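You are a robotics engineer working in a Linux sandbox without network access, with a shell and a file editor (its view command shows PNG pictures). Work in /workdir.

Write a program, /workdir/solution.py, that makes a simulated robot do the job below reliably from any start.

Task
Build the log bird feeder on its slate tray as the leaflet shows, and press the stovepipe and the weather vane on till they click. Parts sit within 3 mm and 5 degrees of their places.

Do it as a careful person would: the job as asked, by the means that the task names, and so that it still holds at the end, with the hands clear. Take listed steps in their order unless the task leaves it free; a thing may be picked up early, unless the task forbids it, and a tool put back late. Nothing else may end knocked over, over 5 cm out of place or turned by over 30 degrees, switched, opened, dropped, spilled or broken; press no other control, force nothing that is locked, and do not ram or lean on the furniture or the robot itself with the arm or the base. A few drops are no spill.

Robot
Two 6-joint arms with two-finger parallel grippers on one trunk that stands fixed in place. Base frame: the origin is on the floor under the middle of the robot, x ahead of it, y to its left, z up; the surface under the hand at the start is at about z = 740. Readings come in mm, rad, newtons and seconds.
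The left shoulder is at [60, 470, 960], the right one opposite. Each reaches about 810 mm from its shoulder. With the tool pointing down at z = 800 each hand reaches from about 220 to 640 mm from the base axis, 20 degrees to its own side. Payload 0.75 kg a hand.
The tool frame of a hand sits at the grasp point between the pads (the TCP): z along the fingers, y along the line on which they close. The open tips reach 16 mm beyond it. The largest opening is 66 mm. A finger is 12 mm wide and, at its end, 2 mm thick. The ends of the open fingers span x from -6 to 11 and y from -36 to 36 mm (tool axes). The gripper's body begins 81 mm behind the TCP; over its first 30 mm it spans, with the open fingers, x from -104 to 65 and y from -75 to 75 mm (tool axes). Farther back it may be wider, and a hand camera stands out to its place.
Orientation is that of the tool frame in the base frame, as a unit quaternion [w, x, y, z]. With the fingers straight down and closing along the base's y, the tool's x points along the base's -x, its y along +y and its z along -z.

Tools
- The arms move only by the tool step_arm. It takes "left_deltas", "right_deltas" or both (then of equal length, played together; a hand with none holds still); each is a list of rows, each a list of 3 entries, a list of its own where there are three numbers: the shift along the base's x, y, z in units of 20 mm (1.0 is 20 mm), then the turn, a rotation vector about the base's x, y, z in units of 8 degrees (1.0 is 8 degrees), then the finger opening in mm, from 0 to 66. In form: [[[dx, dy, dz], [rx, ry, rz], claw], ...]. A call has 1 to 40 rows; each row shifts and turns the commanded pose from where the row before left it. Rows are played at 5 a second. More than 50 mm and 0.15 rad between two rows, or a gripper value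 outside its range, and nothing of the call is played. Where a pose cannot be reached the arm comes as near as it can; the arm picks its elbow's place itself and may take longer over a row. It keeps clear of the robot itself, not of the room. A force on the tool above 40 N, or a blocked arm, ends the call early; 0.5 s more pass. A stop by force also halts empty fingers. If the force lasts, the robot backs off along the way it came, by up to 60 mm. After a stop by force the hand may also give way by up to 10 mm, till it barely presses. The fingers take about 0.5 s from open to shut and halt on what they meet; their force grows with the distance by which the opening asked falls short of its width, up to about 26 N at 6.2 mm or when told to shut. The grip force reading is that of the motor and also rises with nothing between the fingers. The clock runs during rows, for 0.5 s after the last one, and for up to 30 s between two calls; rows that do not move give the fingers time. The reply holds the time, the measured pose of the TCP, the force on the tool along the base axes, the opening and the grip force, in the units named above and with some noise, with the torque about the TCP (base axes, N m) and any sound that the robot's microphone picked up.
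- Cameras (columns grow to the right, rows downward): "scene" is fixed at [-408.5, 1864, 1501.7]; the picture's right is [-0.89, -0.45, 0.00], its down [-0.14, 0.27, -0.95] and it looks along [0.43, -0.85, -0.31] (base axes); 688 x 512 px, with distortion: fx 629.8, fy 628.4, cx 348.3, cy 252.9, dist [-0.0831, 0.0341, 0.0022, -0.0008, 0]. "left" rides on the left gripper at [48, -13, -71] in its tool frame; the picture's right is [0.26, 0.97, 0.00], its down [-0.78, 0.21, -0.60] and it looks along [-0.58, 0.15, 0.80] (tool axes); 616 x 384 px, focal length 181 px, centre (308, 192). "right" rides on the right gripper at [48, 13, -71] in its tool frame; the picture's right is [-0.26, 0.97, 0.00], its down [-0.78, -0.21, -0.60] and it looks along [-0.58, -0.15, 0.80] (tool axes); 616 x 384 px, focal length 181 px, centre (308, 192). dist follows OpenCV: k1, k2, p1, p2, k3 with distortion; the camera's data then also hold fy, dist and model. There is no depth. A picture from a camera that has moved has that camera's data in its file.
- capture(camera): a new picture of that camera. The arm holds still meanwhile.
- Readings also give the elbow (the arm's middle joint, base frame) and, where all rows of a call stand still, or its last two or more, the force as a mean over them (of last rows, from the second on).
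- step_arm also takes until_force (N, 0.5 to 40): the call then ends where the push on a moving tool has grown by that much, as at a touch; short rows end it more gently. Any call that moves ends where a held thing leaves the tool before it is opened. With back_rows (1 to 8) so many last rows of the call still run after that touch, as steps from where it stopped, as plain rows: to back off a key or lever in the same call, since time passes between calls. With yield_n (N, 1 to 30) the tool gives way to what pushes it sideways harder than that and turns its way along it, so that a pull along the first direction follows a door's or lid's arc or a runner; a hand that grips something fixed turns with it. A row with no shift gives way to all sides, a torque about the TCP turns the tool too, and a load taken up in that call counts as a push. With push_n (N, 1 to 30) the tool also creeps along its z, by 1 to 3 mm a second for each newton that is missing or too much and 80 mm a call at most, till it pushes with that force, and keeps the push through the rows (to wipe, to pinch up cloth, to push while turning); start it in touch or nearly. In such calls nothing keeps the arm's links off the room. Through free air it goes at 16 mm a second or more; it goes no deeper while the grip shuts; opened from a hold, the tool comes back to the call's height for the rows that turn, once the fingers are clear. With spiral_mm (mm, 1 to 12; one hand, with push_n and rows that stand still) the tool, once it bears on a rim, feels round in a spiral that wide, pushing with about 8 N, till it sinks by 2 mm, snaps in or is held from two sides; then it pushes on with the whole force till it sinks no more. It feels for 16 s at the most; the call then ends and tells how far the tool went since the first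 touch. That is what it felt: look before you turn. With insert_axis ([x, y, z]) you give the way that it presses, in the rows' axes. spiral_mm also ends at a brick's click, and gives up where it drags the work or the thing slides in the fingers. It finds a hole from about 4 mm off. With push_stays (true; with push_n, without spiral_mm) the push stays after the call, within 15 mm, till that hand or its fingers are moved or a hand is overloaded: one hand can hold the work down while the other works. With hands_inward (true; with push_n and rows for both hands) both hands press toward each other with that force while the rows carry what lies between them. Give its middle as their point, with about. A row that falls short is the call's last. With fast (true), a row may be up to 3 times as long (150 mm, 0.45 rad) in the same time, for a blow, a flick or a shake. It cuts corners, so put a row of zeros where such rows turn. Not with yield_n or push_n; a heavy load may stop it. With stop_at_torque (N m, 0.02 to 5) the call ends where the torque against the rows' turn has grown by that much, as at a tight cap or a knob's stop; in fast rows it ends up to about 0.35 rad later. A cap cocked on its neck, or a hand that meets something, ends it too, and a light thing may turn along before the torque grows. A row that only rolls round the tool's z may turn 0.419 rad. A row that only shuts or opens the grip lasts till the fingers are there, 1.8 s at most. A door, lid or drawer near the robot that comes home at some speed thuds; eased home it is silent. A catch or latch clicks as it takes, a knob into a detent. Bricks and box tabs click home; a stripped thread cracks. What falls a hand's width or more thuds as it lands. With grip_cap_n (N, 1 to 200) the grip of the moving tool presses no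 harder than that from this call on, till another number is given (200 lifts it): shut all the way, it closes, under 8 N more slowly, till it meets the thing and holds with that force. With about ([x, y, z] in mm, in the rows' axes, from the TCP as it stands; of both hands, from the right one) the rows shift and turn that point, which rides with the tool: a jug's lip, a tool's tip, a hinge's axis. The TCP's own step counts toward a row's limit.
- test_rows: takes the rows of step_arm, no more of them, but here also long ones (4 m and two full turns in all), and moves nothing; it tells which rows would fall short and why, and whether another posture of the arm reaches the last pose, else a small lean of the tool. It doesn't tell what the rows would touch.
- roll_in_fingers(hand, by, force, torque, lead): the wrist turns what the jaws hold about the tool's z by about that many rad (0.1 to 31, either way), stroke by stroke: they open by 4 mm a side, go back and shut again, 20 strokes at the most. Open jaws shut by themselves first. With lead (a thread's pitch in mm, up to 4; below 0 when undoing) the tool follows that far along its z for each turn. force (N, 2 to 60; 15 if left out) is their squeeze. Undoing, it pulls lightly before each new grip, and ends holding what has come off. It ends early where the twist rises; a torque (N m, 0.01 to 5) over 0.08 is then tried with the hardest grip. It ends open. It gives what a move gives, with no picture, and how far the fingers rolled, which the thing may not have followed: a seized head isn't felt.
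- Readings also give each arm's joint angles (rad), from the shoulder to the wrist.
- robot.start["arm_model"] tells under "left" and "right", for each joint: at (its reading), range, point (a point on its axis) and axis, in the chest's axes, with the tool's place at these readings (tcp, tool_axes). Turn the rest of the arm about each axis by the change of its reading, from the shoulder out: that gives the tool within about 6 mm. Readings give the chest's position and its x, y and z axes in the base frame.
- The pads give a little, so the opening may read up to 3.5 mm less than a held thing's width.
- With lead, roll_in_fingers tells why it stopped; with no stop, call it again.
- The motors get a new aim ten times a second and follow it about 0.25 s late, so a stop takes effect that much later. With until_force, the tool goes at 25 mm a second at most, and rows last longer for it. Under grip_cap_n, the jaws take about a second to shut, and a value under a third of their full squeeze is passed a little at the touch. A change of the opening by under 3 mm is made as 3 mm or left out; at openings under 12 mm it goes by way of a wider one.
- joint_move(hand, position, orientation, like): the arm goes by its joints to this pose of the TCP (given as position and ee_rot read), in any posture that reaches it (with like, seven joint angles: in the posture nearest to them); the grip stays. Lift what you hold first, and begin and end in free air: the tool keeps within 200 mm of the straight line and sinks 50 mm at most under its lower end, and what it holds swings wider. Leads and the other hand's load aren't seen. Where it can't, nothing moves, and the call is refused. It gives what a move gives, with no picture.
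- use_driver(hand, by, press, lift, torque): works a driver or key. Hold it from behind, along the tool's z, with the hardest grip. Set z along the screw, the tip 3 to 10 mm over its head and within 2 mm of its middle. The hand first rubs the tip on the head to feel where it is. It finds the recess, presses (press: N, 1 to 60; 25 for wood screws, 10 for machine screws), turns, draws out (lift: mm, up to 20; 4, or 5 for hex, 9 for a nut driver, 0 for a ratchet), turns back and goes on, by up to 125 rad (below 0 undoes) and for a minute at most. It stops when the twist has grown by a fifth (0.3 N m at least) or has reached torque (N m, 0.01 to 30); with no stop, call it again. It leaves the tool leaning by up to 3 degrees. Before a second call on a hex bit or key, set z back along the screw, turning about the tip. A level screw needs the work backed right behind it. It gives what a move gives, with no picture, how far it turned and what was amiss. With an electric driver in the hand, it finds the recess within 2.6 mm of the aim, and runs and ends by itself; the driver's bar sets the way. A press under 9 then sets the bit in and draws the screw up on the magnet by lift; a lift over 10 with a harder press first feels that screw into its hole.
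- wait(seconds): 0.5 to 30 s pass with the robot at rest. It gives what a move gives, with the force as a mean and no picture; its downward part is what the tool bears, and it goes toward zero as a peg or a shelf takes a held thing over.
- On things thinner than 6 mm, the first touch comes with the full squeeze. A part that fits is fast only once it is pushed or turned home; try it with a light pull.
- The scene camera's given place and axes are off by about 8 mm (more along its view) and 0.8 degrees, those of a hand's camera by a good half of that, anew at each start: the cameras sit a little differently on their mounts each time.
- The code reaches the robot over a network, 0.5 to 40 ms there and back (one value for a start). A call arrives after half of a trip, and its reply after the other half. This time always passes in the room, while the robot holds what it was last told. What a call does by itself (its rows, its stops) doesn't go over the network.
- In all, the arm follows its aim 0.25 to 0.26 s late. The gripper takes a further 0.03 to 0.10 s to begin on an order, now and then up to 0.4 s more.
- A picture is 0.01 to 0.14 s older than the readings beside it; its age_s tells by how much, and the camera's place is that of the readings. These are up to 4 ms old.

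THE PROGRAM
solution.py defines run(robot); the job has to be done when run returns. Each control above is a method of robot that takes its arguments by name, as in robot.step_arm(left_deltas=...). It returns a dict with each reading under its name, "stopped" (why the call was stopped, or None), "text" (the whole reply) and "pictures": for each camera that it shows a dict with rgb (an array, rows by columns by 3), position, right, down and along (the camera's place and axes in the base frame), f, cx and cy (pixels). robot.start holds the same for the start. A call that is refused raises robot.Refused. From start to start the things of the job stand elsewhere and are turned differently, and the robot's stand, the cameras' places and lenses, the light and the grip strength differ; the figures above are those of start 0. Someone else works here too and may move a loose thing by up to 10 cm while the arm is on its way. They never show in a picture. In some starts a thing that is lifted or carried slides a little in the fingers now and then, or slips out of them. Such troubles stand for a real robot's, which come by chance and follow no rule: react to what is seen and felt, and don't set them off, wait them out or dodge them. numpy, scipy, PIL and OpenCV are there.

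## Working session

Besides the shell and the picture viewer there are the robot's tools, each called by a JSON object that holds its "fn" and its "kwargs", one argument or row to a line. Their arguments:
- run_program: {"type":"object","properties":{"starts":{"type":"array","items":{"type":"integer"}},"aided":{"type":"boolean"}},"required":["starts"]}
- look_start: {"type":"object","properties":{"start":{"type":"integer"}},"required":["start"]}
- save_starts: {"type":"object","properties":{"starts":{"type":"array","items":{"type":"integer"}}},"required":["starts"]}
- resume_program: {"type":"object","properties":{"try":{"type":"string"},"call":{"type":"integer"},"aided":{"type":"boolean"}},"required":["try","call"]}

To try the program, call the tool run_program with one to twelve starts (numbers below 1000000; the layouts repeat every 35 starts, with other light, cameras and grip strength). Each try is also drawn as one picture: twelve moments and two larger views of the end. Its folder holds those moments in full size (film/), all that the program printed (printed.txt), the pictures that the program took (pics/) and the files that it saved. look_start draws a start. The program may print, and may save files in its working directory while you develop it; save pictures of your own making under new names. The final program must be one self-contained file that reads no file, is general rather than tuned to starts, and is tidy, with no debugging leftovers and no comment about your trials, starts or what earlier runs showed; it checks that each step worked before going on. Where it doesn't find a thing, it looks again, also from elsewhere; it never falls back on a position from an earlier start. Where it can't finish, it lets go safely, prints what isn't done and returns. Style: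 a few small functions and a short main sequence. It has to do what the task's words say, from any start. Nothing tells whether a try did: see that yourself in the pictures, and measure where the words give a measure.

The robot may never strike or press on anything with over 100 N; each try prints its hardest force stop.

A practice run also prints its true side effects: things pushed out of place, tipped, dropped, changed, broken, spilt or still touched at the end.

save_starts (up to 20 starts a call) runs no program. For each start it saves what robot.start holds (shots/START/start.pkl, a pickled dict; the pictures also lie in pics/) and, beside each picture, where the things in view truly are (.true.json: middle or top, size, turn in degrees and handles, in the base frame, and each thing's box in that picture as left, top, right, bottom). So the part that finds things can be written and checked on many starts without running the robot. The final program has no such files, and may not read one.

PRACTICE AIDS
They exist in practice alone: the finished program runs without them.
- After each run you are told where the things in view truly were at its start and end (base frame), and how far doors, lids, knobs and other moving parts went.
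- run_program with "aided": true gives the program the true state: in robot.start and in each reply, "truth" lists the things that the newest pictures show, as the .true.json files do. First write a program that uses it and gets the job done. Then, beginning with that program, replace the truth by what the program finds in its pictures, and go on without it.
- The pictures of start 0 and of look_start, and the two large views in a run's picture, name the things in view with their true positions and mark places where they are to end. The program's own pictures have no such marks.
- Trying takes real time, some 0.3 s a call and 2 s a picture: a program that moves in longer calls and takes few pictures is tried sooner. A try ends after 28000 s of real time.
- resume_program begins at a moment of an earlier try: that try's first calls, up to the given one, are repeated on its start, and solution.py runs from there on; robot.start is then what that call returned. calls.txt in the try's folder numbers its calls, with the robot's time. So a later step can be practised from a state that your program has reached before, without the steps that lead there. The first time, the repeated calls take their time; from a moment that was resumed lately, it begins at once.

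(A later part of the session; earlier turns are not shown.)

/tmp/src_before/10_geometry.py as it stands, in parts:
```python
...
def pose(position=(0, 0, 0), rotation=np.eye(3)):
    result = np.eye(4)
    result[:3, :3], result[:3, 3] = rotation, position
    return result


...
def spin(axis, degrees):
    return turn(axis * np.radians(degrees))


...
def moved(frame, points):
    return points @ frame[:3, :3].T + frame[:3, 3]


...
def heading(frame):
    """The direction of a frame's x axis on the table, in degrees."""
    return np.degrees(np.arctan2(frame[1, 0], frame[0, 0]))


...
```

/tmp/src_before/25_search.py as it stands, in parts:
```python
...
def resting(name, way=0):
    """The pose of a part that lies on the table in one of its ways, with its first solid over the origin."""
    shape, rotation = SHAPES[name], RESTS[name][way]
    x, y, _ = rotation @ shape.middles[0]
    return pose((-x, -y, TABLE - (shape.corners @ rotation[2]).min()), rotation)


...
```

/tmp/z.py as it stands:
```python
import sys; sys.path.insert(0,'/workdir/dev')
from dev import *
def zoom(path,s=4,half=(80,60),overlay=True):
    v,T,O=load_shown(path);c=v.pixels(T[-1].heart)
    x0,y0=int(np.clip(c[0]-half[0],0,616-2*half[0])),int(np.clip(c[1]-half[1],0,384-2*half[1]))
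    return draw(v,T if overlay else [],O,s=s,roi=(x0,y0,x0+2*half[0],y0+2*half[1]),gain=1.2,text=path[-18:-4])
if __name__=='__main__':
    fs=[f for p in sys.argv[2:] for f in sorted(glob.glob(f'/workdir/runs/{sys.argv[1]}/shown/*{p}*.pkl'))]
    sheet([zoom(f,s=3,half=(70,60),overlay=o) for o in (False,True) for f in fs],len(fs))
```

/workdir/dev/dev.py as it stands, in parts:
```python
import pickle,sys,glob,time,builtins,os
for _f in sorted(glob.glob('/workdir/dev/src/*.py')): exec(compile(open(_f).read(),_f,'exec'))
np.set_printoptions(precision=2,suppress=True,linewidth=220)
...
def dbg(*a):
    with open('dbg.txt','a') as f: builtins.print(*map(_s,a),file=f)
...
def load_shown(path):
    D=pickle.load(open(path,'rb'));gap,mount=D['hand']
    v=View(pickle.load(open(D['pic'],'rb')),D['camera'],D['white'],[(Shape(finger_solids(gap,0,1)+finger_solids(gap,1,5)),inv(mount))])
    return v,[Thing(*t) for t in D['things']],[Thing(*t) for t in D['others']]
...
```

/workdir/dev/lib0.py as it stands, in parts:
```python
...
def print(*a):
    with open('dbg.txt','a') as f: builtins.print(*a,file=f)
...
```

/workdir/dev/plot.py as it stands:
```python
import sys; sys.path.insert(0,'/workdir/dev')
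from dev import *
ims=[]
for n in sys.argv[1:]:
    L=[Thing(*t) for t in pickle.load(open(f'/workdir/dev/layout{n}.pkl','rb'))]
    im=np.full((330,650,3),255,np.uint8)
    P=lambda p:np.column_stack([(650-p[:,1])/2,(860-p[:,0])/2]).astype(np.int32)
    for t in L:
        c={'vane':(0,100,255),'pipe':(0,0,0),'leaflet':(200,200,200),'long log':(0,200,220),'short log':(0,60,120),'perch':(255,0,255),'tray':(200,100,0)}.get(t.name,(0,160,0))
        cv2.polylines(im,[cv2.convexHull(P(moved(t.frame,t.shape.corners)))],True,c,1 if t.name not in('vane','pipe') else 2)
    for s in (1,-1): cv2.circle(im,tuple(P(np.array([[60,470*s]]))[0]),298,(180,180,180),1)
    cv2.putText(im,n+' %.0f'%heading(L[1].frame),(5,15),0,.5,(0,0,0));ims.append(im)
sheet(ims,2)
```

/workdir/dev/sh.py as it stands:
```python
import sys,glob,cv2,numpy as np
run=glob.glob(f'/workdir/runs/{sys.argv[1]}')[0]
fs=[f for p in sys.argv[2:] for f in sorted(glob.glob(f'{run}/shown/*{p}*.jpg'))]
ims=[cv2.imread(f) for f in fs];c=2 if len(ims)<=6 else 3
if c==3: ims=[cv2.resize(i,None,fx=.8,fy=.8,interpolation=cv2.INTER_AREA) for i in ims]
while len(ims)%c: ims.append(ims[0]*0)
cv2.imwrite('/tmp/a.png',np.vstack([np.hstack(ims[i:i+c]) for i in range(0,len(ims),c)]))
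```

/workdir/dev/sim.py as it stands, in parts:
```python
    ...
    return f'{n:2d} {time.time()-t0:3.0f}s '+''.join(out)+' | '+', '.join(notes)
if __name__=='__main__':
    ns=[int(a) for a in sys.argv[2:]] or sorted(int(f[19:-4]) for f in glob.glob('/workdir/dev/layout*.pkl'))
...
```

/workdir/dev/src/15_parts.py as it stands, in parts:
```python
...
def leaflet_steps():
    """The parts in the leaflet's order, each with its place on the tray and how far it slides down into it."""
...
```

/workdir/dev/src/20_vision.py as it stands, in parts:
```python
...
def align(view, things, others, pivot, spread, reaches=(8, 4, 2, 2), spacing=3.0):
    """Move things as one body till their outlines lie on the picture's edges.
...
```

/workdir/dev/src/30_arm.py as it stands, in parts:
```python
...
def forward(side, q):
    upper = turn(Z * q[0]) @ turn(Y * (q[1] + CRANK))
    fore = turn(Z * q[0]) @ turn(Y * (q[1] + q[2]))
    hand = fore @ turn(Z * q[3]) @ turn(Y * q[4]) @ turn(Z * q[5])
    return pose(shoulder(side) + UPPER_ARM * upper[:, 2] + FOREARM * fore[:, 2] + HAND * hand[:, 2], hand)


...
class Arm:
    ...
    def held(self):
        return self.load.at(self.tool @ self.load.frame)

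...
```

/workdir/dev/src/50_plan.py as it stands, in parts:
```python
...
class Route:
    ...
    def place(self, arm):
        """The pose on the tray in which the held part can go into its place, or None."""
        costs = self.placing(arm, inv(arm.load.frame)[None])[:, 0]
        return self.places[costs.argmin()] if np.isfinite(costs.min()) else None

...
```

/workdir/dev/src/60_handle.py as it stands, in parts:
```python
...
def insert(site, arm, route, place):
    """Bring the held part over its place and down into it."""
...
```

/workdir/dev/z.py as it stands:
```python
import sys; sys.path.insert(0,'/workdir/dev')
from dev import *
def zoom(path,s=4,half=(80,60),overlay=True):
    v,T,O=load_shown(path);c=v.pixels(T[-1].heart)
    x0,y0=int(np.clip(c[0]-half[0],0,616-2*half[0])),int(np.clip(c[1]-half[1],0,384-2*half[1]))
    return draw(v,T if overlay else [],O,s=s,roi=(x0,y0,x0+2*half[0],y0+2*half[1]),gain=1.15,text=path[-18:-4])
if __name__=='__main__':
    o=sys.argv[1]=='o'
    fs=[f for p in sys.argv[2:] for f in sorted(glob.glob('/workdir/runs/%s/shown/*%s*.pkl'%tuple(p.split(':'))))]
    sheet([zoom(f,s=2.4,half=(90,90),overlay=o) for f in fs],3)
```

```bash
cd /workdir; ls runs/033_start40/shown/*pick*.pkl runs/033_start40/shown/01[3-5]*load.pkl | xargs -n1 basename | tr '\n' ' '; echo; grep -v "settle\|thread \|sight\|lower" runs/033_start36/dbg.txt | sed -n '/STEP 2/,/STEP 11/p' | cut -c1-130 | grep -v "inspect\|threaded" | head -90
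```

```text
0066_pick.pkl 0089_pick.pkl 0108_pick.pkl 0130_pick.pkl 0136_pick.pkl 0142_pick.pkl 0147_load.pkl 0149_load.pkl 0151_load.pkl 0153_load.pkl 0211_pick.pkl 
STEP 2 long log call 156 t 372 cpu 45
  start long log [428.0 353.3 751.7] left cost 7.2 grasp 2.3 direct
    look 0.92 [1.8 0.7 0.4 0.0 0.2 -0.1]
    gap 22.60 [0.4 0.3 0.9 -0.1 0.2 0.2]
      [161] stopped=stopped in row 6 (left hand): the held thing left the tool; the commanded pose is now the measured one
  SETBACK stopped in row 6 (left hand): the held thing left the tool; the commanded pose is now the measured one
   search long log 1 ((0.50 (409.00 351.00)))
   search long log 1 ((0.51 (409.00 351.00)))
  start long log [539.9 339.5 751.4] left cost 7.2 grasp 2.3 direct
    look 0.85 [1.6 -0.1 0.3 0.1 0.3 0.1]
    gap 22.60 [1.1 0.9 0.5 0.0 0.2 0.2]
    load 0.95 [-0.2 0.9 0.9 -1.4 0.7 0.1]
    load 0.92 [0.2 0.3 0.0 0.6 0.2 -0.8]
    load 0.90 [-0.1 0.1 0.2 0.1 0.0 -0.1]
    load 0.91 [0.2 -0.1 -0.5 0.6 -1.3 0.5]
    load 0.94 [0.2 0.3 0.1 0.7 -1.4 -0.2]
STEP 3 long log call 190 t 427 cpu 53
  start long log [356.9 369.5 751.6] left cost 5.1 grasp 0.9 direct
    look 0.93 [0.8 0.3 0.7 0.0 -0.3 0.1]
    gap 22.40 [0.0 0.5 1.2 -0.3 0.1 -0.0]
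    load 0.85 [-0.1 0.5 0.3 0.0 0.0 0.1]
      [198] stopped=stopped in row 7 (left hand): the held thing left the tool; the commanded pose is now the measured one
  SETBACK stopped in row 7 (left hand): the held thing left the tool; the commanded pose is now the measured one
   search long log 1 ((0.93 (388.00 315.00)))
  start long log [315.1 415.1 751.4] left cost 5.0 grasp 0.7 direct
    look 0.82 [-0.0 0.6 0.7 0.0 0.2 0.0]
    gap 22.40 [-0.4 0.1 0.6 -0.2 -0.4 -0.0]
    load 0.87 [0.2 0.1 0.1 -0.1 0.0 0.3]
  stage [501.9 390.1 751.8] -75.57
    load 0.84 [-0.0 0.0 -0.0 -0.7 0.0 -0.5]
  start long log [501.9 389.3 751.8] left cost 5.0 grasp 0.7 direct
    look 0.79 [-1.1 -0.8 0.5 0.1 -0.0 -0.0]
    gap 22.40 [0.7 -0.5 -0.2 -0.1 0.0 0.3]
    load 0.94 [1.5 -0.5 0.5 -0.3 -0.2 -0.0]
    load 0.89 [0.2 -0.0 0.1 0.6 -0.2 0.6]
    load 0.88 [-0.1 0.0 -0.0 0.5 0.1 0.3]
    load 0.87 [0.0 0.0 -0.0 0.1 -0.0 0.1]
    load 0.86 [0.1 -0.1 0.1 -0.8 -0.2 -0.5]
STEP 4 short log call 237 t 510 cpu 61
  start short log [306.6 171.4 751.6] right cost 3.3 grasp 0.7 direct
    look 0.93 [0.4 -0.3 -0.5 -0.1 -0.0 -0.1]
    gap 22.40 [0.2 -0.3 -0.2 0.2 0.4 -0.3]
    load 0.86 [-1.3 -0.3 -0.9 1.3 0.3 -0.7]
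    load 0.95 [0.2 0.0 -0.3 0.3 0.3 0.1]
    load 0.95 [1.7 -0.1 2.9 -0.9 0.5 0.5]
    load 0.94 [-0.0 0.0 0.1 0.1 0.0 -0.1]
STEP 5 short log call 259 t 550 cpu 64
  start short log [479.1 206.8 752.2] left cost 1.1 grasp 0.2 direct
    look 0.98 [-0.4 0.4 -0.2 -0.0 -0.0 0.2]
    gap 22.40 [0.1 0.7 0.7 0.1 0.1 -0.0]
    load 0.98 [0.7 0.7 0.7 0.2 0.1 0.2]
    load 1.00 [0.0 0.0 0.0 0.3 -0.0 0.1]
    load 0.99 [0.0 -0.0 -0.0 -0.3 0.0 -0.1]
    load 0.96 [0.0 0.1 -0.0 0.4 0.0 0.1]
STEP 6 long log call 282 t 605 cpu 67
  start long log [631.5 420.2 751.4] left cost 4.5 grasp 0.7 direct
    look 0.86 [-0.4 0.6 0.6 0.0 -0.2 0.0]
    gap 22.40 [-1.3 -1.1 -0.2 0.5 -0.2 -0.0]
    load 0.91 [0.4 -1.2 0.4 -0.6 0.1 -0.8]
    load 0.89 [-0.0 0.0 0.1 1.5 0.0 1.1]
    load 0.84 [0.0 0.0 0.0 0.2 -0.0 0.2]
    load 0.82 [0.1 0.0 -0.1 0.1 -0.3 -0.0]
    load 0.84 [0.1 0.0 -0.1 0.5 -0.7 0.2]
STEP 7 long log call 303 t 648 cpu 70
  start long log [387.9 314.6 751.3] left cost 8.9 grasp 4.2 staged
    look 0.79 [1.1 0.1 -0.2 0.0 -0.1 -0.1]
    gap 21.80 [1.2 -1.6 -2.6 0.4 -0.1 0.2]
    load 0.93 [2.1 -2.0 -2.0 -0.9 -0.1 0.4]
  stage [477.9 300.9 751.8] 85.86
    load 0.95 [0.1 -0.2 -0.3 -1.0 0.1 -0.0]
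  start long log [408.9 351.4 752.1] left cost 0.7 grasp 0.2 direct
    look 0.54 [-1.0 -3.6 -0.1 -0.0 0.1 2.2]
    gap 22.40 [0.8 0.9 1.0 -0.1 0.0 0.2]
    load 0.29 [0.9 1.1 0.9 0.4 -0.4 0.2]
  SETBACK the long log was taken badly
   search long log 1 ((0.52 (410.00 350.00)))
  start long log [477.1 300.3 751.8] left cost 0.7 grasp 0.2 direct
    look 0.85 [0.4 1.1 -0.2 -0.1 0.1 0.1]
    gap 22.40 [-0.8 -0.1 -0.5 -0.1 0.2 -0.2]
    load 0.97 [0.4 -0.1 -0.0 -0.4 -0.3 0.1]
    load 0.97 [0.0 0.1 -0.1 1.0 0.0 -0.5]
    load 0.84 [0.0 -0.0 0.0 0.1 0.1 0.0]
    load 0.84 [-0.3 -0.1 -0.1 -0.7 1.5 -0.2]
    load 0.76 [-0.1 0.2 0.3 0.7 0.5 -0.3]
STEP 8 short log call 354 t 752 cpu 78
  start short log [611.7 265.9 752.5] left cost 5.3 grasp 1.7 direct
    look 0.97 [1.9 0.2 -0.9 -0.0 -0.2 0.2]
    gap 22.40 [-2.8 0.2 0.8 0.0 -0.1 0.1]
    load 0.94 [-1.2 0.1 0.5 -1.3 0.2 0.8]
    load 0.78 [-0.3 0.2 0.1 0.9 -0.2 -0.6]
```

```bash
cd /workdir; ls runs/033_start36/shown/03*pick.pkl | xargs -n1 basename | tr '\n' ' '; python dev/z.py n 033_start40:0130_pick 033_start40:0142_pick 033_start40:0147_load 033_start40:0151_load 033_start40:0211_pick 033_start36:031*_pick
```

```text
0305_pick.pkl 0319_pick.pkl 0334_pick.pkl 0356_pick.pkl 0377_pick.pkl 0399_pick.pkl 
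```

View /tmp/a.png

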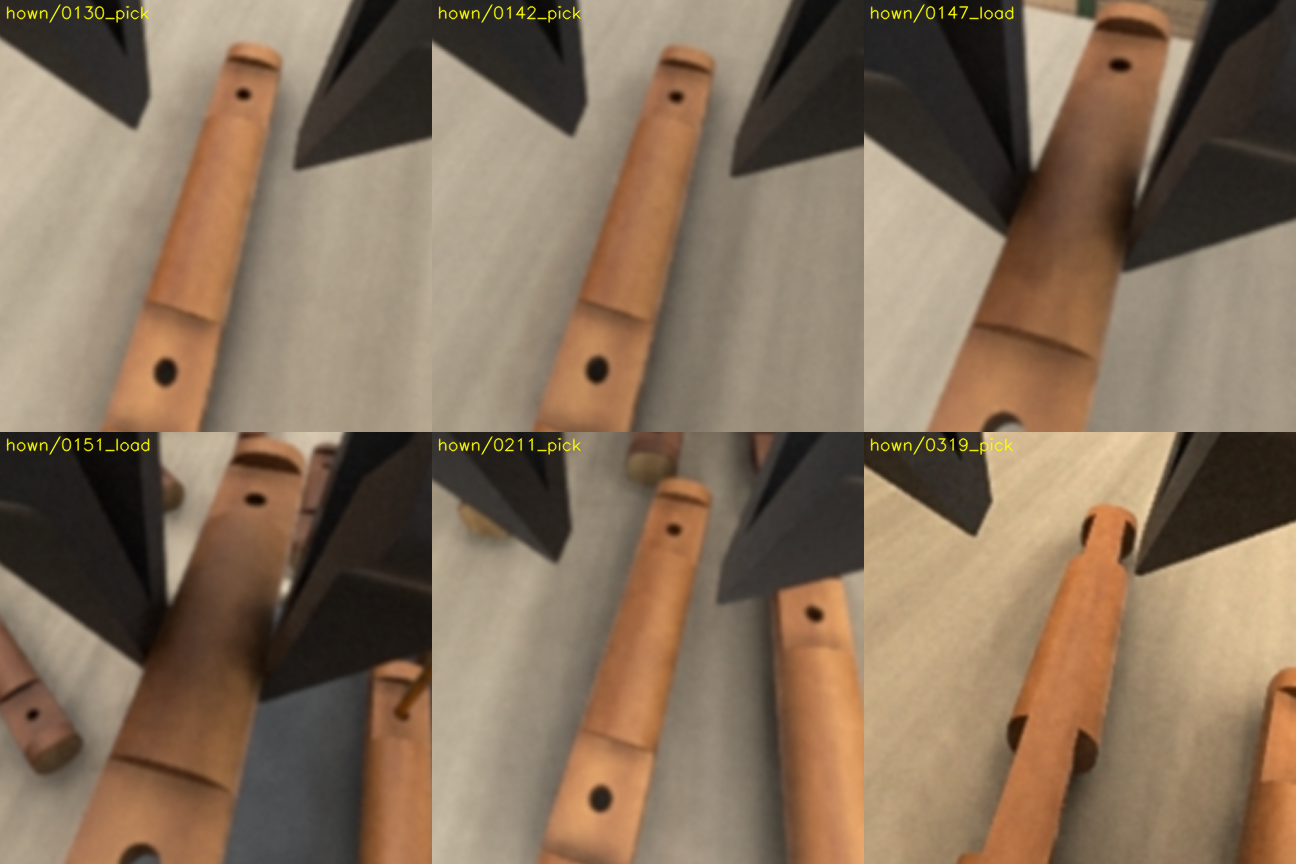

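```bash
cd /workdir; python dev/sh.py 033_start40 0114_sight 0116_sight 0149_sight 0151_sight 0153_sight 0160_sight; grep -n "sight\|thread 0\|SETBACK\|load" runs/033_start40/dbg.txt | sed -n '14,70p' | cut -c1-100 | grep -v load
```

```text
54:    sight 0.86 [0.0 -0.1 0.3 0.0 -0.1 0.0]
56:    sight 0.88 [0.2 -0.1 0.1 0.1 0.0 0.0]
57:      thread 0 [0.0 0.0 -8.0] [1.8 -1.2 -0.7]
61:    sight 0.85 [-0.2 0.1 -0.6 -0.0 0.1 0.0]
66:    sight 0.83 [0.3 0.4 -1.2 0.2 -0.1 0.1]
73:  SETBACK the fingers missed the long log
77:  SETBACK the long log is not where it was
86:    sight 0.73 [0.4 -0.3 -4.2 0.0 0.5 -0.0]
88:    sight 0.70 [3.0 0.3 -4.1 -0.2 0.5 -0.2]
90:    sight 0.71 [0.8 0.2 -0.5 -0.1 0.2 -0.1]
91:      thread 0 [0.0 0.0 -8.0] [0.5 0.1 8.0]
98:    sight 0.74 [-0.2 -0.2 -0.3 0.0 -0.1 0.1]
106:    sight 0.75 [0.3 -0.5 0.6 0.0 0.1 -0.0]
114:    sight 0.80 [0.2 -0.3 0.1 0.0 0.1 -0.1]
121:  SETBACK the long log did not go on
123:    sight 0.71 [-1.8 -0.5 -5.5 -0.1 0.6 0.2]
125:    sight 0.69 [-0.5 -0.1 3.8 -0.0 1.0 -0.1]
127:    sight 0.74 [1.6 0.0 1.8 -0.0 0.7 0.0]
128:      thread 0 [0.0 0.0 -8.0] [0.3 -1.6 -0.7]
135:    sight 0.70 [0.9 0.1 -0.4 -0.1 0.4 -0.0]
143:    sight 0.85 [2.8 -2.2 0.1 -0.1 0.2 0.3]
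145:  SETBACK the long log is not on its pins
158:    sight 0.63 [1.5 0.3 -8.0 -0.1 0.7 0.4]
160:    sight 0.78 [0.6 -0.3 -0.5 0.0 0.3 -0.1]
162:    sight 0.76 [0.5 0.5 -0.0 -0.0 0.1 -0.1]
163:      thread 0 [0.0 0.0 -8.0] [2.8 0.3 7.9]
170:    sight 0.70 [-0.3 -0.0 0.3 -0.1 -0.0 -0.0]
178:    sight 0.75 [0.0 -0.7 0.3 0.1 0.1 0.0]
186:    sight 0.70 [0.2 -0.3 0.0 0.1 0.1 0.2]
193:  SETBACK the long log did not go on
195:    sight 0.70 [0.2 -0.5 -8.6 -0.2 0.7 0.1]
197:    sight 0.77 [0.1 0.4 1.1 0.1 0.3 -0.1]
```

View /tmp/a.png

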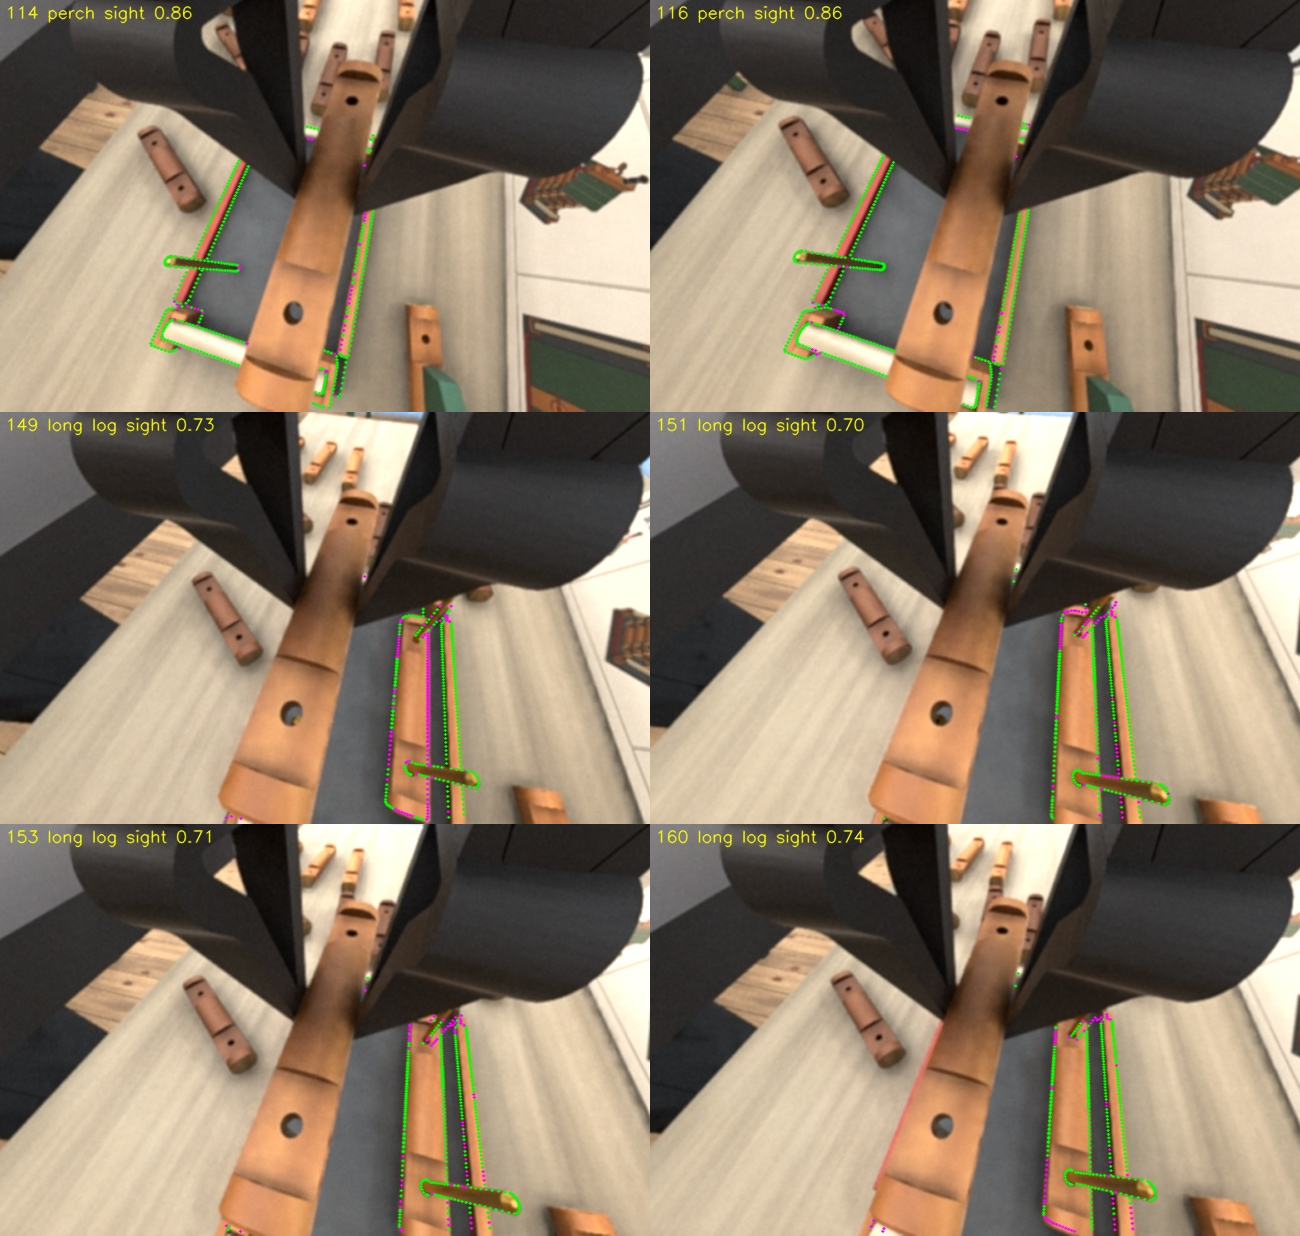

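```bash
cd /workdir; cat > dev/t_stat.py <<'EOF'
import sys,re,glob,numpy as np
np.set_printoptions(precision=1,suppress=True,linewidth=200)
vec=lambda l:[np.array(v.split(),float) for v in re.findall(r'\[([-\d\. na]+)\]',l)]
for f in sorted(sum([glob.glob(f'/workdir/runs/{p}/dbg.txt') for p in sys.argv[1:]],[])):
    out=[];S=[];n=0;step=None
    for l in open(f):
        if l.startswith('STEP'): step=l.split()[1]
        if l.startswith('  start') or 'SETBACK' in l: S=[]
        if l.startswith('    sight'): S.append(vec(l)[0])
        if l.startswith('      thread'):
            n=int(l.split()[1])
            if n==0: z0=vec(l)[1][2];s=np.sum(S,0)[:3]
        if l.startswith('    threaded') or 'did not go on' in l: out.append(f"{step}:{s[2]:.0f}/{z0:.0f}/{n}")
    print(f[14:-8],' '.join(out))
EOF
python dev/t_stat.py '033*'
```

```text
033_start36 2:-1/-2/1 3:-2/-4/1 4:-2/-8/0 5:-0/-5/0 6:0/0/1 7:-2/1/1 8:-2/-7/0 9:-0/-6/0 10:-0/6/19 10:-0/6/19
033_start40 2:-1/-1/2 3:-9/8/23 3:0/-1/11 3:-8/8/23 3:-8/7/23
033_start45 2:0/-1/1 3:-2/2/8 4:0/-7/0 5:-0/-0/2 6:-1/-8/0 7:-3/4/8 8:-0/-0/2 9:0/-1/2 10:-1/0/2
033_start46 2:-1/-8/0 3:-3/-9/0 4:0/-5/0 5:-1/-7/0 6:-0/-2/2 7:-2/0/1 8:-3/-4/1 9:-1/-6/0 10:-0/-0/2 11:-2/-6/0 12:-1/-1/3 13:-1/-10/0 14:-4/3/9 15:-1/1/3 16:1/-2/1 17:2/-3/12 18:-0/-1/1
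033_start63 2:-1/0/2 3:-7/6/19 4:-2/1/2 5:-1/0/1 6:-1/-7/0 7:-0/-0/5 8:-3/-9/0 9:-1/-1/1 10:-2/-1/2 11:-2/1/5 12:-1/0/5 13:-1/1/5 14:-0/1/3 15:-1/-9/0 16:-2/-7/0 16:-3/-11/0 17:0/-4/1 18:-1/0/1
033_start68 2:-1/-6/0 3:-3/3/4 4:-1/1/5 5:-1/0/5 6:-2/1/2 7:0/-9/0 8:-2/2/5 9:-1/1/2 10:-2/1/5 11:-1/-0/7 12:-1/2/4 13:-2/1/2 14:-0/-0/3 15:-2/-6/0 16:0/-1/2 16:-2/1/1 17:-1/-2/1
```

```bash
cd /workdir; cat > dev/t_sight.py <<'EOF'
import sys; sys.path.insert(0,'/workdir/dev')
from dev import *
from multiprocessing import Pool
STEPS=list(leaflet_steps());Z0=resting('tray')[2,3]
def cases():
    for run in sorted(glob.glob('/workdir/runs/033*')):
        fs=sorted(glob.glob(run+'/shown/*_sight.pkl'));k=0;last=None
        for l in open(run+'/dbg.txt'):
            if l.startswith('    sight'): last=fs[k];k+=1
            if l.startswith('    threaded'):
                v=np.array(l.split('[')[1].split(']')[0].split(),float)
                if norm(v[:2])<4.5: yield last
            if l.startswith('STEP'): pass
VAR=[(3,3,3,.5,.5,.7),(3,3,.5,.5,.5,.7),(3,3,.2,.2,.2,.7),(3,3,.1,.1,.1,.7),(3,3,.05,.03,.03,.7)]
def one(f):
    v,T,O=load_shown(f);name,place,slide=STEPS[len(T)-1];held=O[-1];out=[]
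    if held.name!=name: return None
    level=pose((*T[0].frame[:2,3],Z0),spin(Z,heading(T[0].frame)));M=level@inv(T[0].frame);F=[t.at(M@t.frame) for t in T]
    for spread in VAR:
        m,found=align(v,F,O,level@pose(place[:3,3]),spread,(12,8,4,2,2));tray=m@level
        e=moved(inv(tray),held.frame[:3,3])-place[:3,3];out.append([*e[:2],(tray-level)[2,3],found])
    return f[14:-10].replace('/shown',''),len(T)-1,np.array(out)
if __name__=='__main__':
    with Pool(2) as p: R=[r for r in p.map(one,list(cases())) if r]
    pickle.dump(R,open('/tmp/R.pkl','wb'))
    for ks in ((2,6,10),(3,7,11),(4,5,8,9,12,13),(14,15),(16,),(17,18)):
        A=np.array([r[2] for r in R if r[1] in ks]);print(ks,len(A))
        for j,s in enumerate(VAR): print('   ',s,'mean',A[:,j].mean(0),'std',A[:,j].std(0))
EOF
python dev/t_sight.py
```

```text
(2, 6, 10) 15
    (3, 3, 3, 0.5, 0.5, 0.7) mean [ 0.22  0.42 -0.96  0.87] std [0.51 0.73 0.66 0.06]
    (3, 3, 0.5, 0.5, 0.5, 0.7) mean [ 0.31  0.45 -0.63  0.87] std [0.45 0.7  0.39 0.07]
    (3, 3, 0.2, 0.2, 0.2, 0.7) mean [ 0.08  0.34 -0.33  0.85] std [0.51 0.72 0.2  0.08]
    (3, 3, 0.1, 0.1, 0.1, 0.7) mean [-0.24  0.18 -0.13  0.84] std [0.55 0.78 0.07 0.07]
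    (3, 3, 0.05, 0.03, 0.03, 0.7) mean [-0.48  0.04 -0.03  0.81] std [0.59 0.8  0.02 0.07]
(3, 7, 11) 13
    (3, 3, 3, 0.5, 0.5, 0.7) mean [-0.34  0.27 -1.05  0.81] std [1.09 1.05 1.17 0.08]
    (3, 3, 0.5, 0.5, 0.5, 0.7) mean [-0.32  0.21 -0.59  0.8 ] std [1.11 1.   0.59 0.07]
    (3, 3, 0.2, 0.2, 0.2, 0.7) mean [ 0.03  0.07 -0.2   0.79] std [0.95 1.03 0.2  0.06]
    (3, 3, 0.1, 0.1, 0.1, 0.7) mean [ 0.2  -0.01 -0.06  0.78] std [0.81 1.04 0.07 0.06]
    (3, 3, 0.05, 0.03, 0.03, 0.7) mean [ 0.28 -0.01 -0.01  0.77] std [0.77 1.07 0.01 0.06]
(4, 5, 8, 9, 12, 13) 26
    (3, 3, 3, 0.5, 0.5, 0.7) mean [-0.8   0.37 -0.79  0.77] std [0.66 0.8  0.78 0.07]
    (3, 3, 0.5, 0.5, 0.5, 0.7) mean [-0.8   0.33 -0.59  0.76] std [0.66 0.81 0.67 0.08]
    (3, 3, 0.2, 0.2, 0.2, 0.7) mean [-0.63  0.12 -0.27  0.73] std [0.6  0.76 0.34 0.12]
    (3, 3, 0.1, 0.1, 0.1, 0.7) mean [-0.51  0.09 -0.08  0.72] std [0.67 0.78 0.11 0.13]
    (3, 3, 0.05, 0.03, 0.03, 0.7) mean [-0.39  0.09 -0.02  0.71] std [0.75 0.8  0.02 0.14]
(14, 15) 6
    (3, 3, 3, 0.5, 0.5, 0.7) mean [-0.85 -0.92 -1.3   0.74] std [0.72 0.87 0.86 0.05]
    (3, 3, 0.5, 0.5, 0.5, 0.7) mean [-0.94 -0.53 -0.71  0.71] std [0.56 1.14 0.57 0.1 ]
    (3, 3, 0.2, 0.2, 0.2, 0.7) mean [-0.75 -0.48 -0.31  0.69] std [0.77 1.28 0.29 0.1 ]
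    (3, 3, 0.1, 0.1, 0.1, 0.7) mean [-0.64 -0.47 -0.11  0.67] std [0.9  1.31 0.1  0.1 ]
    (3, 3, 0.05, 0.03, 0.03, 0.7) mean [-0.54 -0.27 -0.02  0.65] std [0.96 1.68 0.02 0.11]
(16,) 4
    (3, 3, 3, 0.5, 0.5, 0.7) mean [-1.33  0.93  0.    0.  ] std [1.89 0.91 0.   0.  ]
    (3, 3, 0.5, 0.5, 0.5, 0.7) mean [-1.33  0.93  0.    0.  ] std [1.89 0.91 0.   0.  ]
    (3, 3, 0.2, 0.2, 0.2, 0.7) mean [-1.33  0.93  0.    0.  ] std [1.89 0.91 0.   0.  ]
    (3, 3, 0.1, 0.1, 0.1, 0.7) mean [-1.33  0.93  0.    0.  ] std [1.89 0.91 0.   0.  ]
    (3, 3, 0.05, 0.03, 0.03, 0.7) mean [-1.33  0.93  0.    0.  ] std [1.89 0.91 0.   0.  ]
(17, 18) 5
    (3, 3, 3, 0.5, 0.5, 0.7) mean [-0.35  0.84 -0.44  0.77] std [1.02 0.53 0.64 0.09]
    (3, 3, 0.5, 0.5, 0.5, 0.7) mean [-0.33  0.85 -0.4   0.76] std [1.03 0.55 0.34 0.09]
    (3, 3, 0.2, 0.2, 0.2, 0.7) mean [-0.51  0.83 -0.21  0.76] std [1.22 0.51 0.16 0.1 ]
    (3, 3, 0.1, 0.1, 0.1, 0.7) mean [-0.55  0.88 -0.05  0.74] std [1.29 0.48 0.04 0.12]
    (3, 3, 0.05, 0.03, 0.03, 0.7) mean [-0.54  0.92 -0.01  0.71] std [1.27 0.48 0.02 0.13]
```

```bash
cd /workdir; for s in 63 68; do echo == $s; sed -n '/STEP 16/,/STEP 17/p' runs/033_start$s/dbg.txt | grep -v settle | cut -c1-150; done
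```

```text
== 63
STEP 16 roof call 460 t 1128 cpu 90
  start roof [302.1 -175.8 795.2] right cost 6.9 grasp 2.1 direct
    look 0.91 [-0.0 -0.2 0.2 0.1 -0.4 -0.2]
    gap 25.00 [-1.0 2.7 -1.7 -0.3 0.0 -0.2]
    load 0.66 [1.4 1.2 -2.1 -6.6 -0.2 3.0]
  stage [293.8 114.4 806.0] 81.00
    load 0.78 [-0.5 -0.7 2.1 -0.4 0.1 0.9]
  start roof [290.9 114.5 795.0] left cost 0.5 grasp 0.2 direct
    look 0.93 [-0.9 -0.0 -1.0 -0.0 -0.2 0.2]
    gap 23.00 [-1.1 0.3 4.7 -0.1 -0.2 0.2]
    load 0.86 [0.1 0.3 0.0 0.1 0.1 -0.3]
    load 0.95 [-0.0 -0.0 -0.2 -0.1 -0.0 0.0]
    sight 0.89 [0.7 -0.3 -2.5 -0.1 0.3 -0.1]
    load 0.94 [0.0 -0.1 -0.0 -0.1 -0.0 -0.0]
    sight 0.00 [0.0 0.0 0.0 0.0 0.0 0.0]
    load 0.82 [1.9 0.0 -0.5 -0.3 -9.5 0.2]
    sight 0.00 [0.0 0.0 0.0 0.0 0.0 0.0]
      thread 0 [0.0 0.0 -8.0] [5.3 1.5 -6.6]
    threaded [5.4 1.4 -6.6 -0.4 9.2 -0.2]
  SETBACK the roof is not on its pins
    load 0.83 [0.0 0.1 0.2 0.1 -0.2 -0.0]
    sight 0.90 [0.7 -0.2 -2.7 -0.1 0.2 -0.4]
    load 0.82 [-0.0 -0.0 0.0 -0.0 -0.0 -0.0]
    sight 0.00 [0.0 0.0 0.0 0.0 0.0 0.0]
    load 0.85 [-0.0 0.0 -0.0 0.0 0.0 -0.0]
    sight 0.00 [0.0 0.0 0.0 0.0 0.0 0.0]
      thread 0 [0.0 0.0 -8.0] [0.7 0.9 -11.0]
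    threaded [0.8 0.9 -11.0 0.3 0.5 -0.1]
      lower [0.5 1.0 1.6 0.1 -0.4 0.2]
    sight 0.87 [1.0 -0.1 -2.5 -0.1 -0.2 -0.2]
    inspect 0.75 [-0.0 1.3 2.3 -0.7 -0.3 -0.4]
STEP 17 pipe call 503 t 1261 cpu 96
== 68
STEP 16 roof call 462 t 1164 cpu 94
  start roof [297.3 -274.2 796.3] right cost 2.8 grasp 1.2 direct
    look 0.91 [0.3 0.2 -1.4 0.5 -0.3 -0.1]
    gap 23.20 [-0.7 0.1 1.0 -0.0 -0.4 -0.1]
    load 0.90 [-0.7 -0.0 -0.5 -0.1 0.3 0.0]
    load 0.86 [-0.0 0.0 -0.0 -0.0 -0.0 0.0]
    sight 0.92 [0.5 0.4 0.1 -0.0 0.2 0.7]
    load 0.86 [0.0 -0.0 0.0 0.0 -0.0 0.0]
    sight 0.00 [0.0 0.0 0.0 0.0 0.0 0.0]
    load 0.82 [-0.1 -0.0 0.0 -0.0 1.2 0.0]
    sight 0.00 [0.0 0.0 0.0 0.0 0.0 0.0]
      thread 0 [0.0 0.0 -8.0] [-1.3 -0.9 -0.8]
      thread 1 [0.9 0.6 -8.0] [2.6 0.6 -2.2]
      thread 2 [0.1 0.4 -8.0] [-1.6 -0.1 -5.4]
    load 0.78 [-1.4 -0.1 0.4 -0.3 8.4 0.2]
    sight 0.00 [0.0 0.0 0.0 0.0 0.0 0.0]
    threaded [-4.2 -0.5 -5.3 0.2 -8.1 -0.4]
  SETBACK the roof is not on its pins
  stage [301.8 -120.0 806.0] -73.41
    load 0.91 [-0.1 0.0 0.1 0.0 -0.0 0.0]
  start roof [299.7 -119.7 795.0] left cost 0.5 grasp 0.2 direct
    look 0.88 [0.5 -1.8 0.3 0.2 -0.6 -0.4]
    gap 23.20 [-1.7 1.7 -1.4 -0.2 -0.3 0.1]
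    load 0.77 [1.6 0.9 -2.4 -0.5 -0.3 0.3]
    load 0.76 [0.0 0.1 0.6 -0.0 0.1 0.0]
    sight 0.81 [1.4 -0.4 -1.8 -0.2 0.0 0.3]
    load 0.73 [-0.0 -0.0 -0.4 -0.0 -0.1 -0.0]
    sight 0.00 [0.0 0.0 0.0 0.0 0.0 0.0]
    load 0.78 [-0.0 -0.0 -0.2 -0.2 0.2 -0.1]
    sight 0.00 [0.0 0.0 0.0 0.0 0.0 0.0]
      thread 0 [0.0 0.0 -8.0] [0.5 -1.8 0.9]
      thread 1 [-0.4 1.3 -8.0] [0.4 2.6 -9.7]
    load 0.79 [0.0 -0.0 -0.0 -0.0 0.1 -0.0]
    sight 0.00 [0.0 0.0 0.0 0.0 0.0 0.0]
    threaded [-0.5 1.6 -9.3 0.1 0.2 -0.1]
      lower [3.0 0.3 2.9 0.4 -0.4 0.2]
      lower [2.0 -0.1 3.1 -0.0 -0.7 -0.1]
    sight 0.86 [2.0 0.1 -0.4 -0.3 -0.1 0.3]
    inspect 0.78 [0.1 0.0 1.4 -0.7 -0.3 0.1]
STEP 17 pipe call 510 t 1332 cpu 101
```

```bash
cd /workdir; sed -n '/STEP 17/,/STEP 18/p' runs/033_start63/dbg.txt | cut -c1-150 | head -24; sed -n '/STEP 1 /,/STEP 2 /p' runs/033_start36/dbg.txt | cut -c1-120 | grep -v "sight\|search"; ls runs/033_start36/shown/*perch.pkl runs/033_start46/shown/*perch.pkl | xargs -n1 basename | tr '\n' ' '
```

```text
STEP 17 pipe call 503 t 1261 cpu 96
  start pipe [335.1 -297.8 750.6] right cost 0.8 grasp 0.1 direct
    look 0.98 [1.6 0.5 -1.2 -0.0 0.2 -0.0]
      settle [-0.1 0.5 0.5]
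      [508] stopped=stopped in row 1 (right hand): the force on the tool passed its limit at 51 N (the readings are from after the stop); the commande
  SETBACK stopped in row 1 (right hand): the force on the tool passed its limit at 51 N (the readings are from after the stop); the commanded pose is 
  start pipe [335.8 -298.6 750.6] right cost 0.8 grasp 0.1 direct
    look 0.98 [1.9 4.0 0.0 2.2 0.2 -0.3]
      settle [-0.5 -1.0 -1.2]
    gap 16.60 [-1.0 2.0 -0.8 -0.3 0.0 0.4]
    load 1.00 [0.3 1.8 0.3 -0.5 -1.4 -0.3]
    load 0.73 [-0.0 0.1 0.2 -0.1 0.9 -0.1]
    sight 0.85 [1.3 1.7 1.0 -0.1 0.1 -0.7]
    load 0.84 [0.0 -0.0 -0.1 -0.0 0.1 0.1]
    sight 0.95 [-0.5 -0.2 -0.2 0.0 -0.2 0.1]
    load 0.82 [0.1 0.0 -0.4 -0.2 -0.6 -0.1]
    sight 0.94 [-0.0 -0.2 -0.3 0.1 -0.1 -0.1]
      thread 0 [0.0 0.0 -8.0] [1.3 -0.4 -3.7]
      thread 1 [-0.9 0.2 -8.0] [-0.2 2.0 -4.6]
    load 0.89 [-0.0 0.1 0.1 0.0 0.3 -0.1]
    sight 0.88 [-0.5 -0.2 0.8 -0.2 -0.2 -0.1]
    threaded [2.1 -0.7 -5.5 -0.3 -0.4 0.3]
      lower [-1.0 0.7 -1.7 0.2 -0.2 0.1]
  press left -0.87 [-0.3 -0.4 -0.9]
STEP 1 perch call 84 t 252 cpu 36
  start perch [355.8 27.6 746.2] left cost 0.0 grasp 0.0 direct
    look 0.01 [-1.5 -6.1 -0.2 -0.0 0.0 -5.3]
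    refound perch [295.8 44.6 746.9] 0.58
  SETBACK the perch is not where it was
  start perch [295.8 44.6 746.9] left cost 0.0 grasp 0.0 direct
    look 0.03 [-0.6 4.0 -0.0 0.0 -0.0 0.6]
    refound perch [266.7 116.0 745.8] 0.38
    lost perch [295.8 44.6 746.9]
  SETBACK the perch is not where it was
  start perch [279.9 47.1 745.3] left cost 0.0 grasp 0.0 direct
    look 0.82 [0.6 0.5 -0.3 0.0 0.2 0.2]
      settle [-0.3 1.0 0.7]
    gap 10.90 [1.0 -0.7 0.9 -0.1 0.3 0.1]
    load 0.93 [0.2 -0.5 -0.0 -0.1 -0.1 -0.1]
    load 1.00 [0.5 -0.3 -0.6 0.0 0.5 -0.2]
      settle [0.6 1.3 -2.5]
      settle [0.4 1.1 -1.4]
      settle [0.7 1.1 0.4]
    nudged -1 left [-8.2 -3.2 -2.6 0.3 0.8 -0.4]
    perch [12.2 5.2]
      settle [0.3 0.6 -0.4]
    nudged -1.00 left [-2.0 0.8 -1.5 0.3 0.2 -0.3]
    perch [11.5 5.2]
      settle [-0.1 1.1 1.1]
    nudged -1.00 left [-1.8 0.7 -1.6 0.1 0.5 0.1]
    perch [11.5 5.5]
      settle [-1.8 0.3 -0.4]
    nudged -1.00 left [-2.2 0.1 -1.8 -0.1 0.4 0.1]
    perch [12.5 6.0]
  SETBACK the perch does not lie in its cradles
  start perch [498.6 95.4 776.0] left cost 1.6 grasp 0.0 direct
    look 0.78 [2.0 -3.0 0.5 -0.0 0.2 2.1]
      settle [0.8 0.7 -1.2]
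    gap 10.90 [-1.5 0.1 -0.0 -0.0 0.3 -0.1]
    load 0.91 [1.5 0.8 -1.2 -0.0 -1.1 -1.0]
    load 0.92 [0.0 -0.2 -0.9 -0.0 -0.4 0.1]
      settle [-0.2 -0.1 1.0]
      settle [0.3 -2.0 1.6]
      settle [0.9 -1.1 0.3]
    nudged -1 left [0.7 1.6 -2.2 0.1 0.2 0.2]
    perch [2.0 2.2]
STEP 2 long log call 156 t 372 cpu 45
0084_perch.pkl 0114_perch.pkl 0121_perch.pkl 0128_perch.pkl 0135_perch.pkl 0156_perch.pkl 0086_perch.pkl 0128_perch.pkl 0136_perch.pkl 0146_perch.pkl 0155_perch.pkl 0179_perch.pkl 
```

```bash
cd /workdir; python - <<'EOF'
import pickle,numpy as np
np.set_printoptions(precision=1,suppress=True,linewidth=200)
import sys; sys.path.insert(0,'dev')
from dev import forward
for t in pickle.load(open('runs/033_start63/trace.pkl','rb')):
    if 504<=t['call']<=516: print(t['call'],forward(t['side'],t['read'])[:3,3],forward(t['side'],t['aim'])[:3,3],t['wrench'],t['gap'])
EOF
grep -n "^ *50[78]" runs/033_start63/calls.txt | cut -c1-400; python dev/z.py n 033_start36:0114_perch 033_start36:0121_perch 033_start36:0156_perch 033_start46:0128_perch 033_start46:0146_perch 033_start46:0179_perch
```

```text
504 [ 298.3  449.6 1018.4] [ 295.27  448.55 1024.53] [ 8.5  -1.2   1.3  -0.08 -0.25 -0.05] 65.9
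505 [ 314.9 -293.9  814.6] [ 315.19 -292.96  814.35] [ 0.7   0.9   4.3  -0.22 -0.04 -0.2 ] 30.4
507 [ 339.7 -302.5  759.7] [ 343.04 -298.63  761.22] [-8.2  -3.3  11.6  -0.29  0.08 -0.19] 31.0
508 [ 339.7 -304.6  759.8] [ 343.39 -300.22  765.82] [-0.3   1.5   0.9  -0.04 -0.06  0.04] 26.2
509 [ 339.6 -305.4  759.8] [ 343.39 -300.22  765.82] [ 0.6   0.7   0.4  -0.02  0.01  0.07] 38.4
510 [ 333.6 -305.1  791.4] [ 336.79 -299.7   803.32] [ 3.4   3.8  -6.9   0.18  0.03  0.13] 38.4
512 [ 318.  -294.7  815.9] [ 318.32 -291.19  824.44] [ 5.8   4.6  -7.7   0.28  0.04  0.13] 29.4
514 [ 338.6 -304.3  761.3] [ 341.57 -301.9   761.09] [-4.9  -3.2   5.3  -0.19 -0.13 -0.17] 29.4
515 [ 339.3 -303.6  761.3] [ 341.57 -301.9   761.09] [-3.7  -2.    5.5  -0.21 -0.09 -0.17] 16.6
516 [ 338.2 -304.5  800.3] [ 342.04 -301.55  811.27] [ 3.7   4.1  -7.9   0.24  0.08  0.13] 16.6
507:507 1041.5 s step_arm
508:508 1042.3 s step_arm
```

View /tmp/a.png

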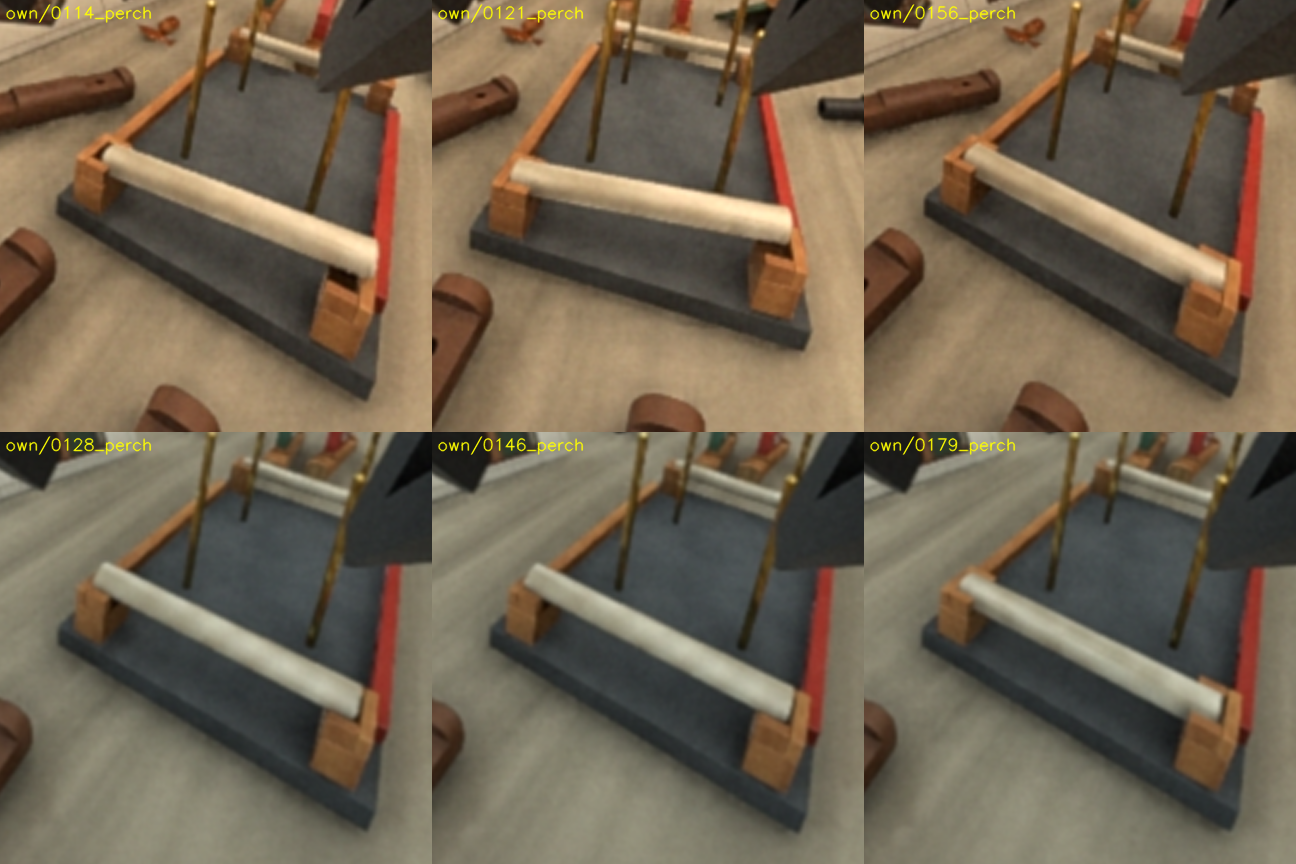

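```bash
cd /workdir; sed -n '/STEP 11 /,$p' runs/033_start45/dbg.txt | grep -v "sight" | cut -c1-140 | head -30; grep -c "left the tool" runs/*/dbg.txt | grep -v ":0"; python - <<'EOF'
import pickle,glob
for r in glob.glob('/workdir/runs/033*'):
    D=pickle.load(open(r+'/state00.pkl','rb'))['site'];L=D['built']+D['loose'];n=int(r.split('start')[1])%35
    print(n,len(L),L[1][0]);pickle.dump(L,open(f'/workdir/dev/layout{n}.pkl','wb'))
EOF
python dev/plot.py 10 33 5 11; OMP_NUM_THREADS=1 python dev/sim.py 0 33 5 11 28
```

```text
STEP 11 long log call 373 t 818 cpu 78
  start long log [767.4 283.0 752.2] left cost 18.8 grasp 11.1 staged
    look 0.83 [-0.9 2.6 0.8 -0.1 0.1 -0.3]
      settle [-0.4 1.2 -4.0]
      settle [-1.1 1.0 -3.9]
      settle [-1.5 0.9 -3.8]
    gap 21.90 [-2.5 -7.0 -2.4 1.4 -0.4 -0.2]
      [381] stopped=stopped in row 3 (left hand): the held thing left the tool; the commanded pose is now the measured one
  SETBACK stopped in row 3 (left hand): the held thing left the tool; the commanded pose is now the measured one
   search long log 1 ((0.48 (796.00 284.00)))
   search long log 1 ((0.91 (784.00 272.00)))
  start long log [784.5 272.1 752.0] left cost 21.7 grasp 13.8 staged
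    look 0.78 [-0.8 1.1 0.6 -0.0 -0.1 -0.1]
      settle [-0.2 0.6 -4.7]
      settle [-0.3 0.7 -4.7]
      settle [-1.4 0.6 -4.7]
    gap 0.00 [0.9 6.6 4.0 0.2 -0.0 -0.2]
  SETBACK the fingers missed the long log
  start long log [783.1 272.2 752.0] left cost 21.4 grasp 13.6 staged
    look 0.11 [-0.9 -9.6 0.7 -0.0 0.0 -6.2]
    lost long log [783.1 272.2 752.0]
  SETBACK the long log is not where it was
   search long log 1 ((0.33 (796.00 242.00)))
   search long log 1 ((0.42 (793.00 238.00)))
   search long log 14 ((0.42 (669.00 -660.00)) (0.35 (567.00 -657.00)))
   search long log 14 ((0.44 (797.00 242.00)) (0.40 (727.00 -660.00)))
  start long log [796.8 242.0 752.3] left cost inf grasp 0.0 direct
  start long log [796.8 242.0 752.3] left cost inf grasp 0.0 direct
    lost long log [796.8 242.0 752.3]
  SETBACK no long log can be reached
runs/033_start36/dbg.txt:4
runs/033_start45/dbg.txt:2
11 21 leaflet
1 21 leaflet
28 21 leaflet
33 21 leaflet
5 21 leaflet
10 21 leaflet
33  19s p p l l s s l l s s l l s[12.0/6.1] s[11.8/5.9]>s g r R I FAIL unreachable vane [585. -34. 748.] | 
 5  17s p p[8.5/4.0] l l s s l l s s l l s s g r R I v>v  | 
11  16s p p[17.5/9.1]>p l l s s l l s s l l s s[9.1/4.0] g r R I v[13.2/2.4]>v>v  | 
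28  17s p p[11.3/4.8]>p l l s s l l s s l l[9.3/2.7] s s g r R>R I v[8.9/1.7]>v  | 
```

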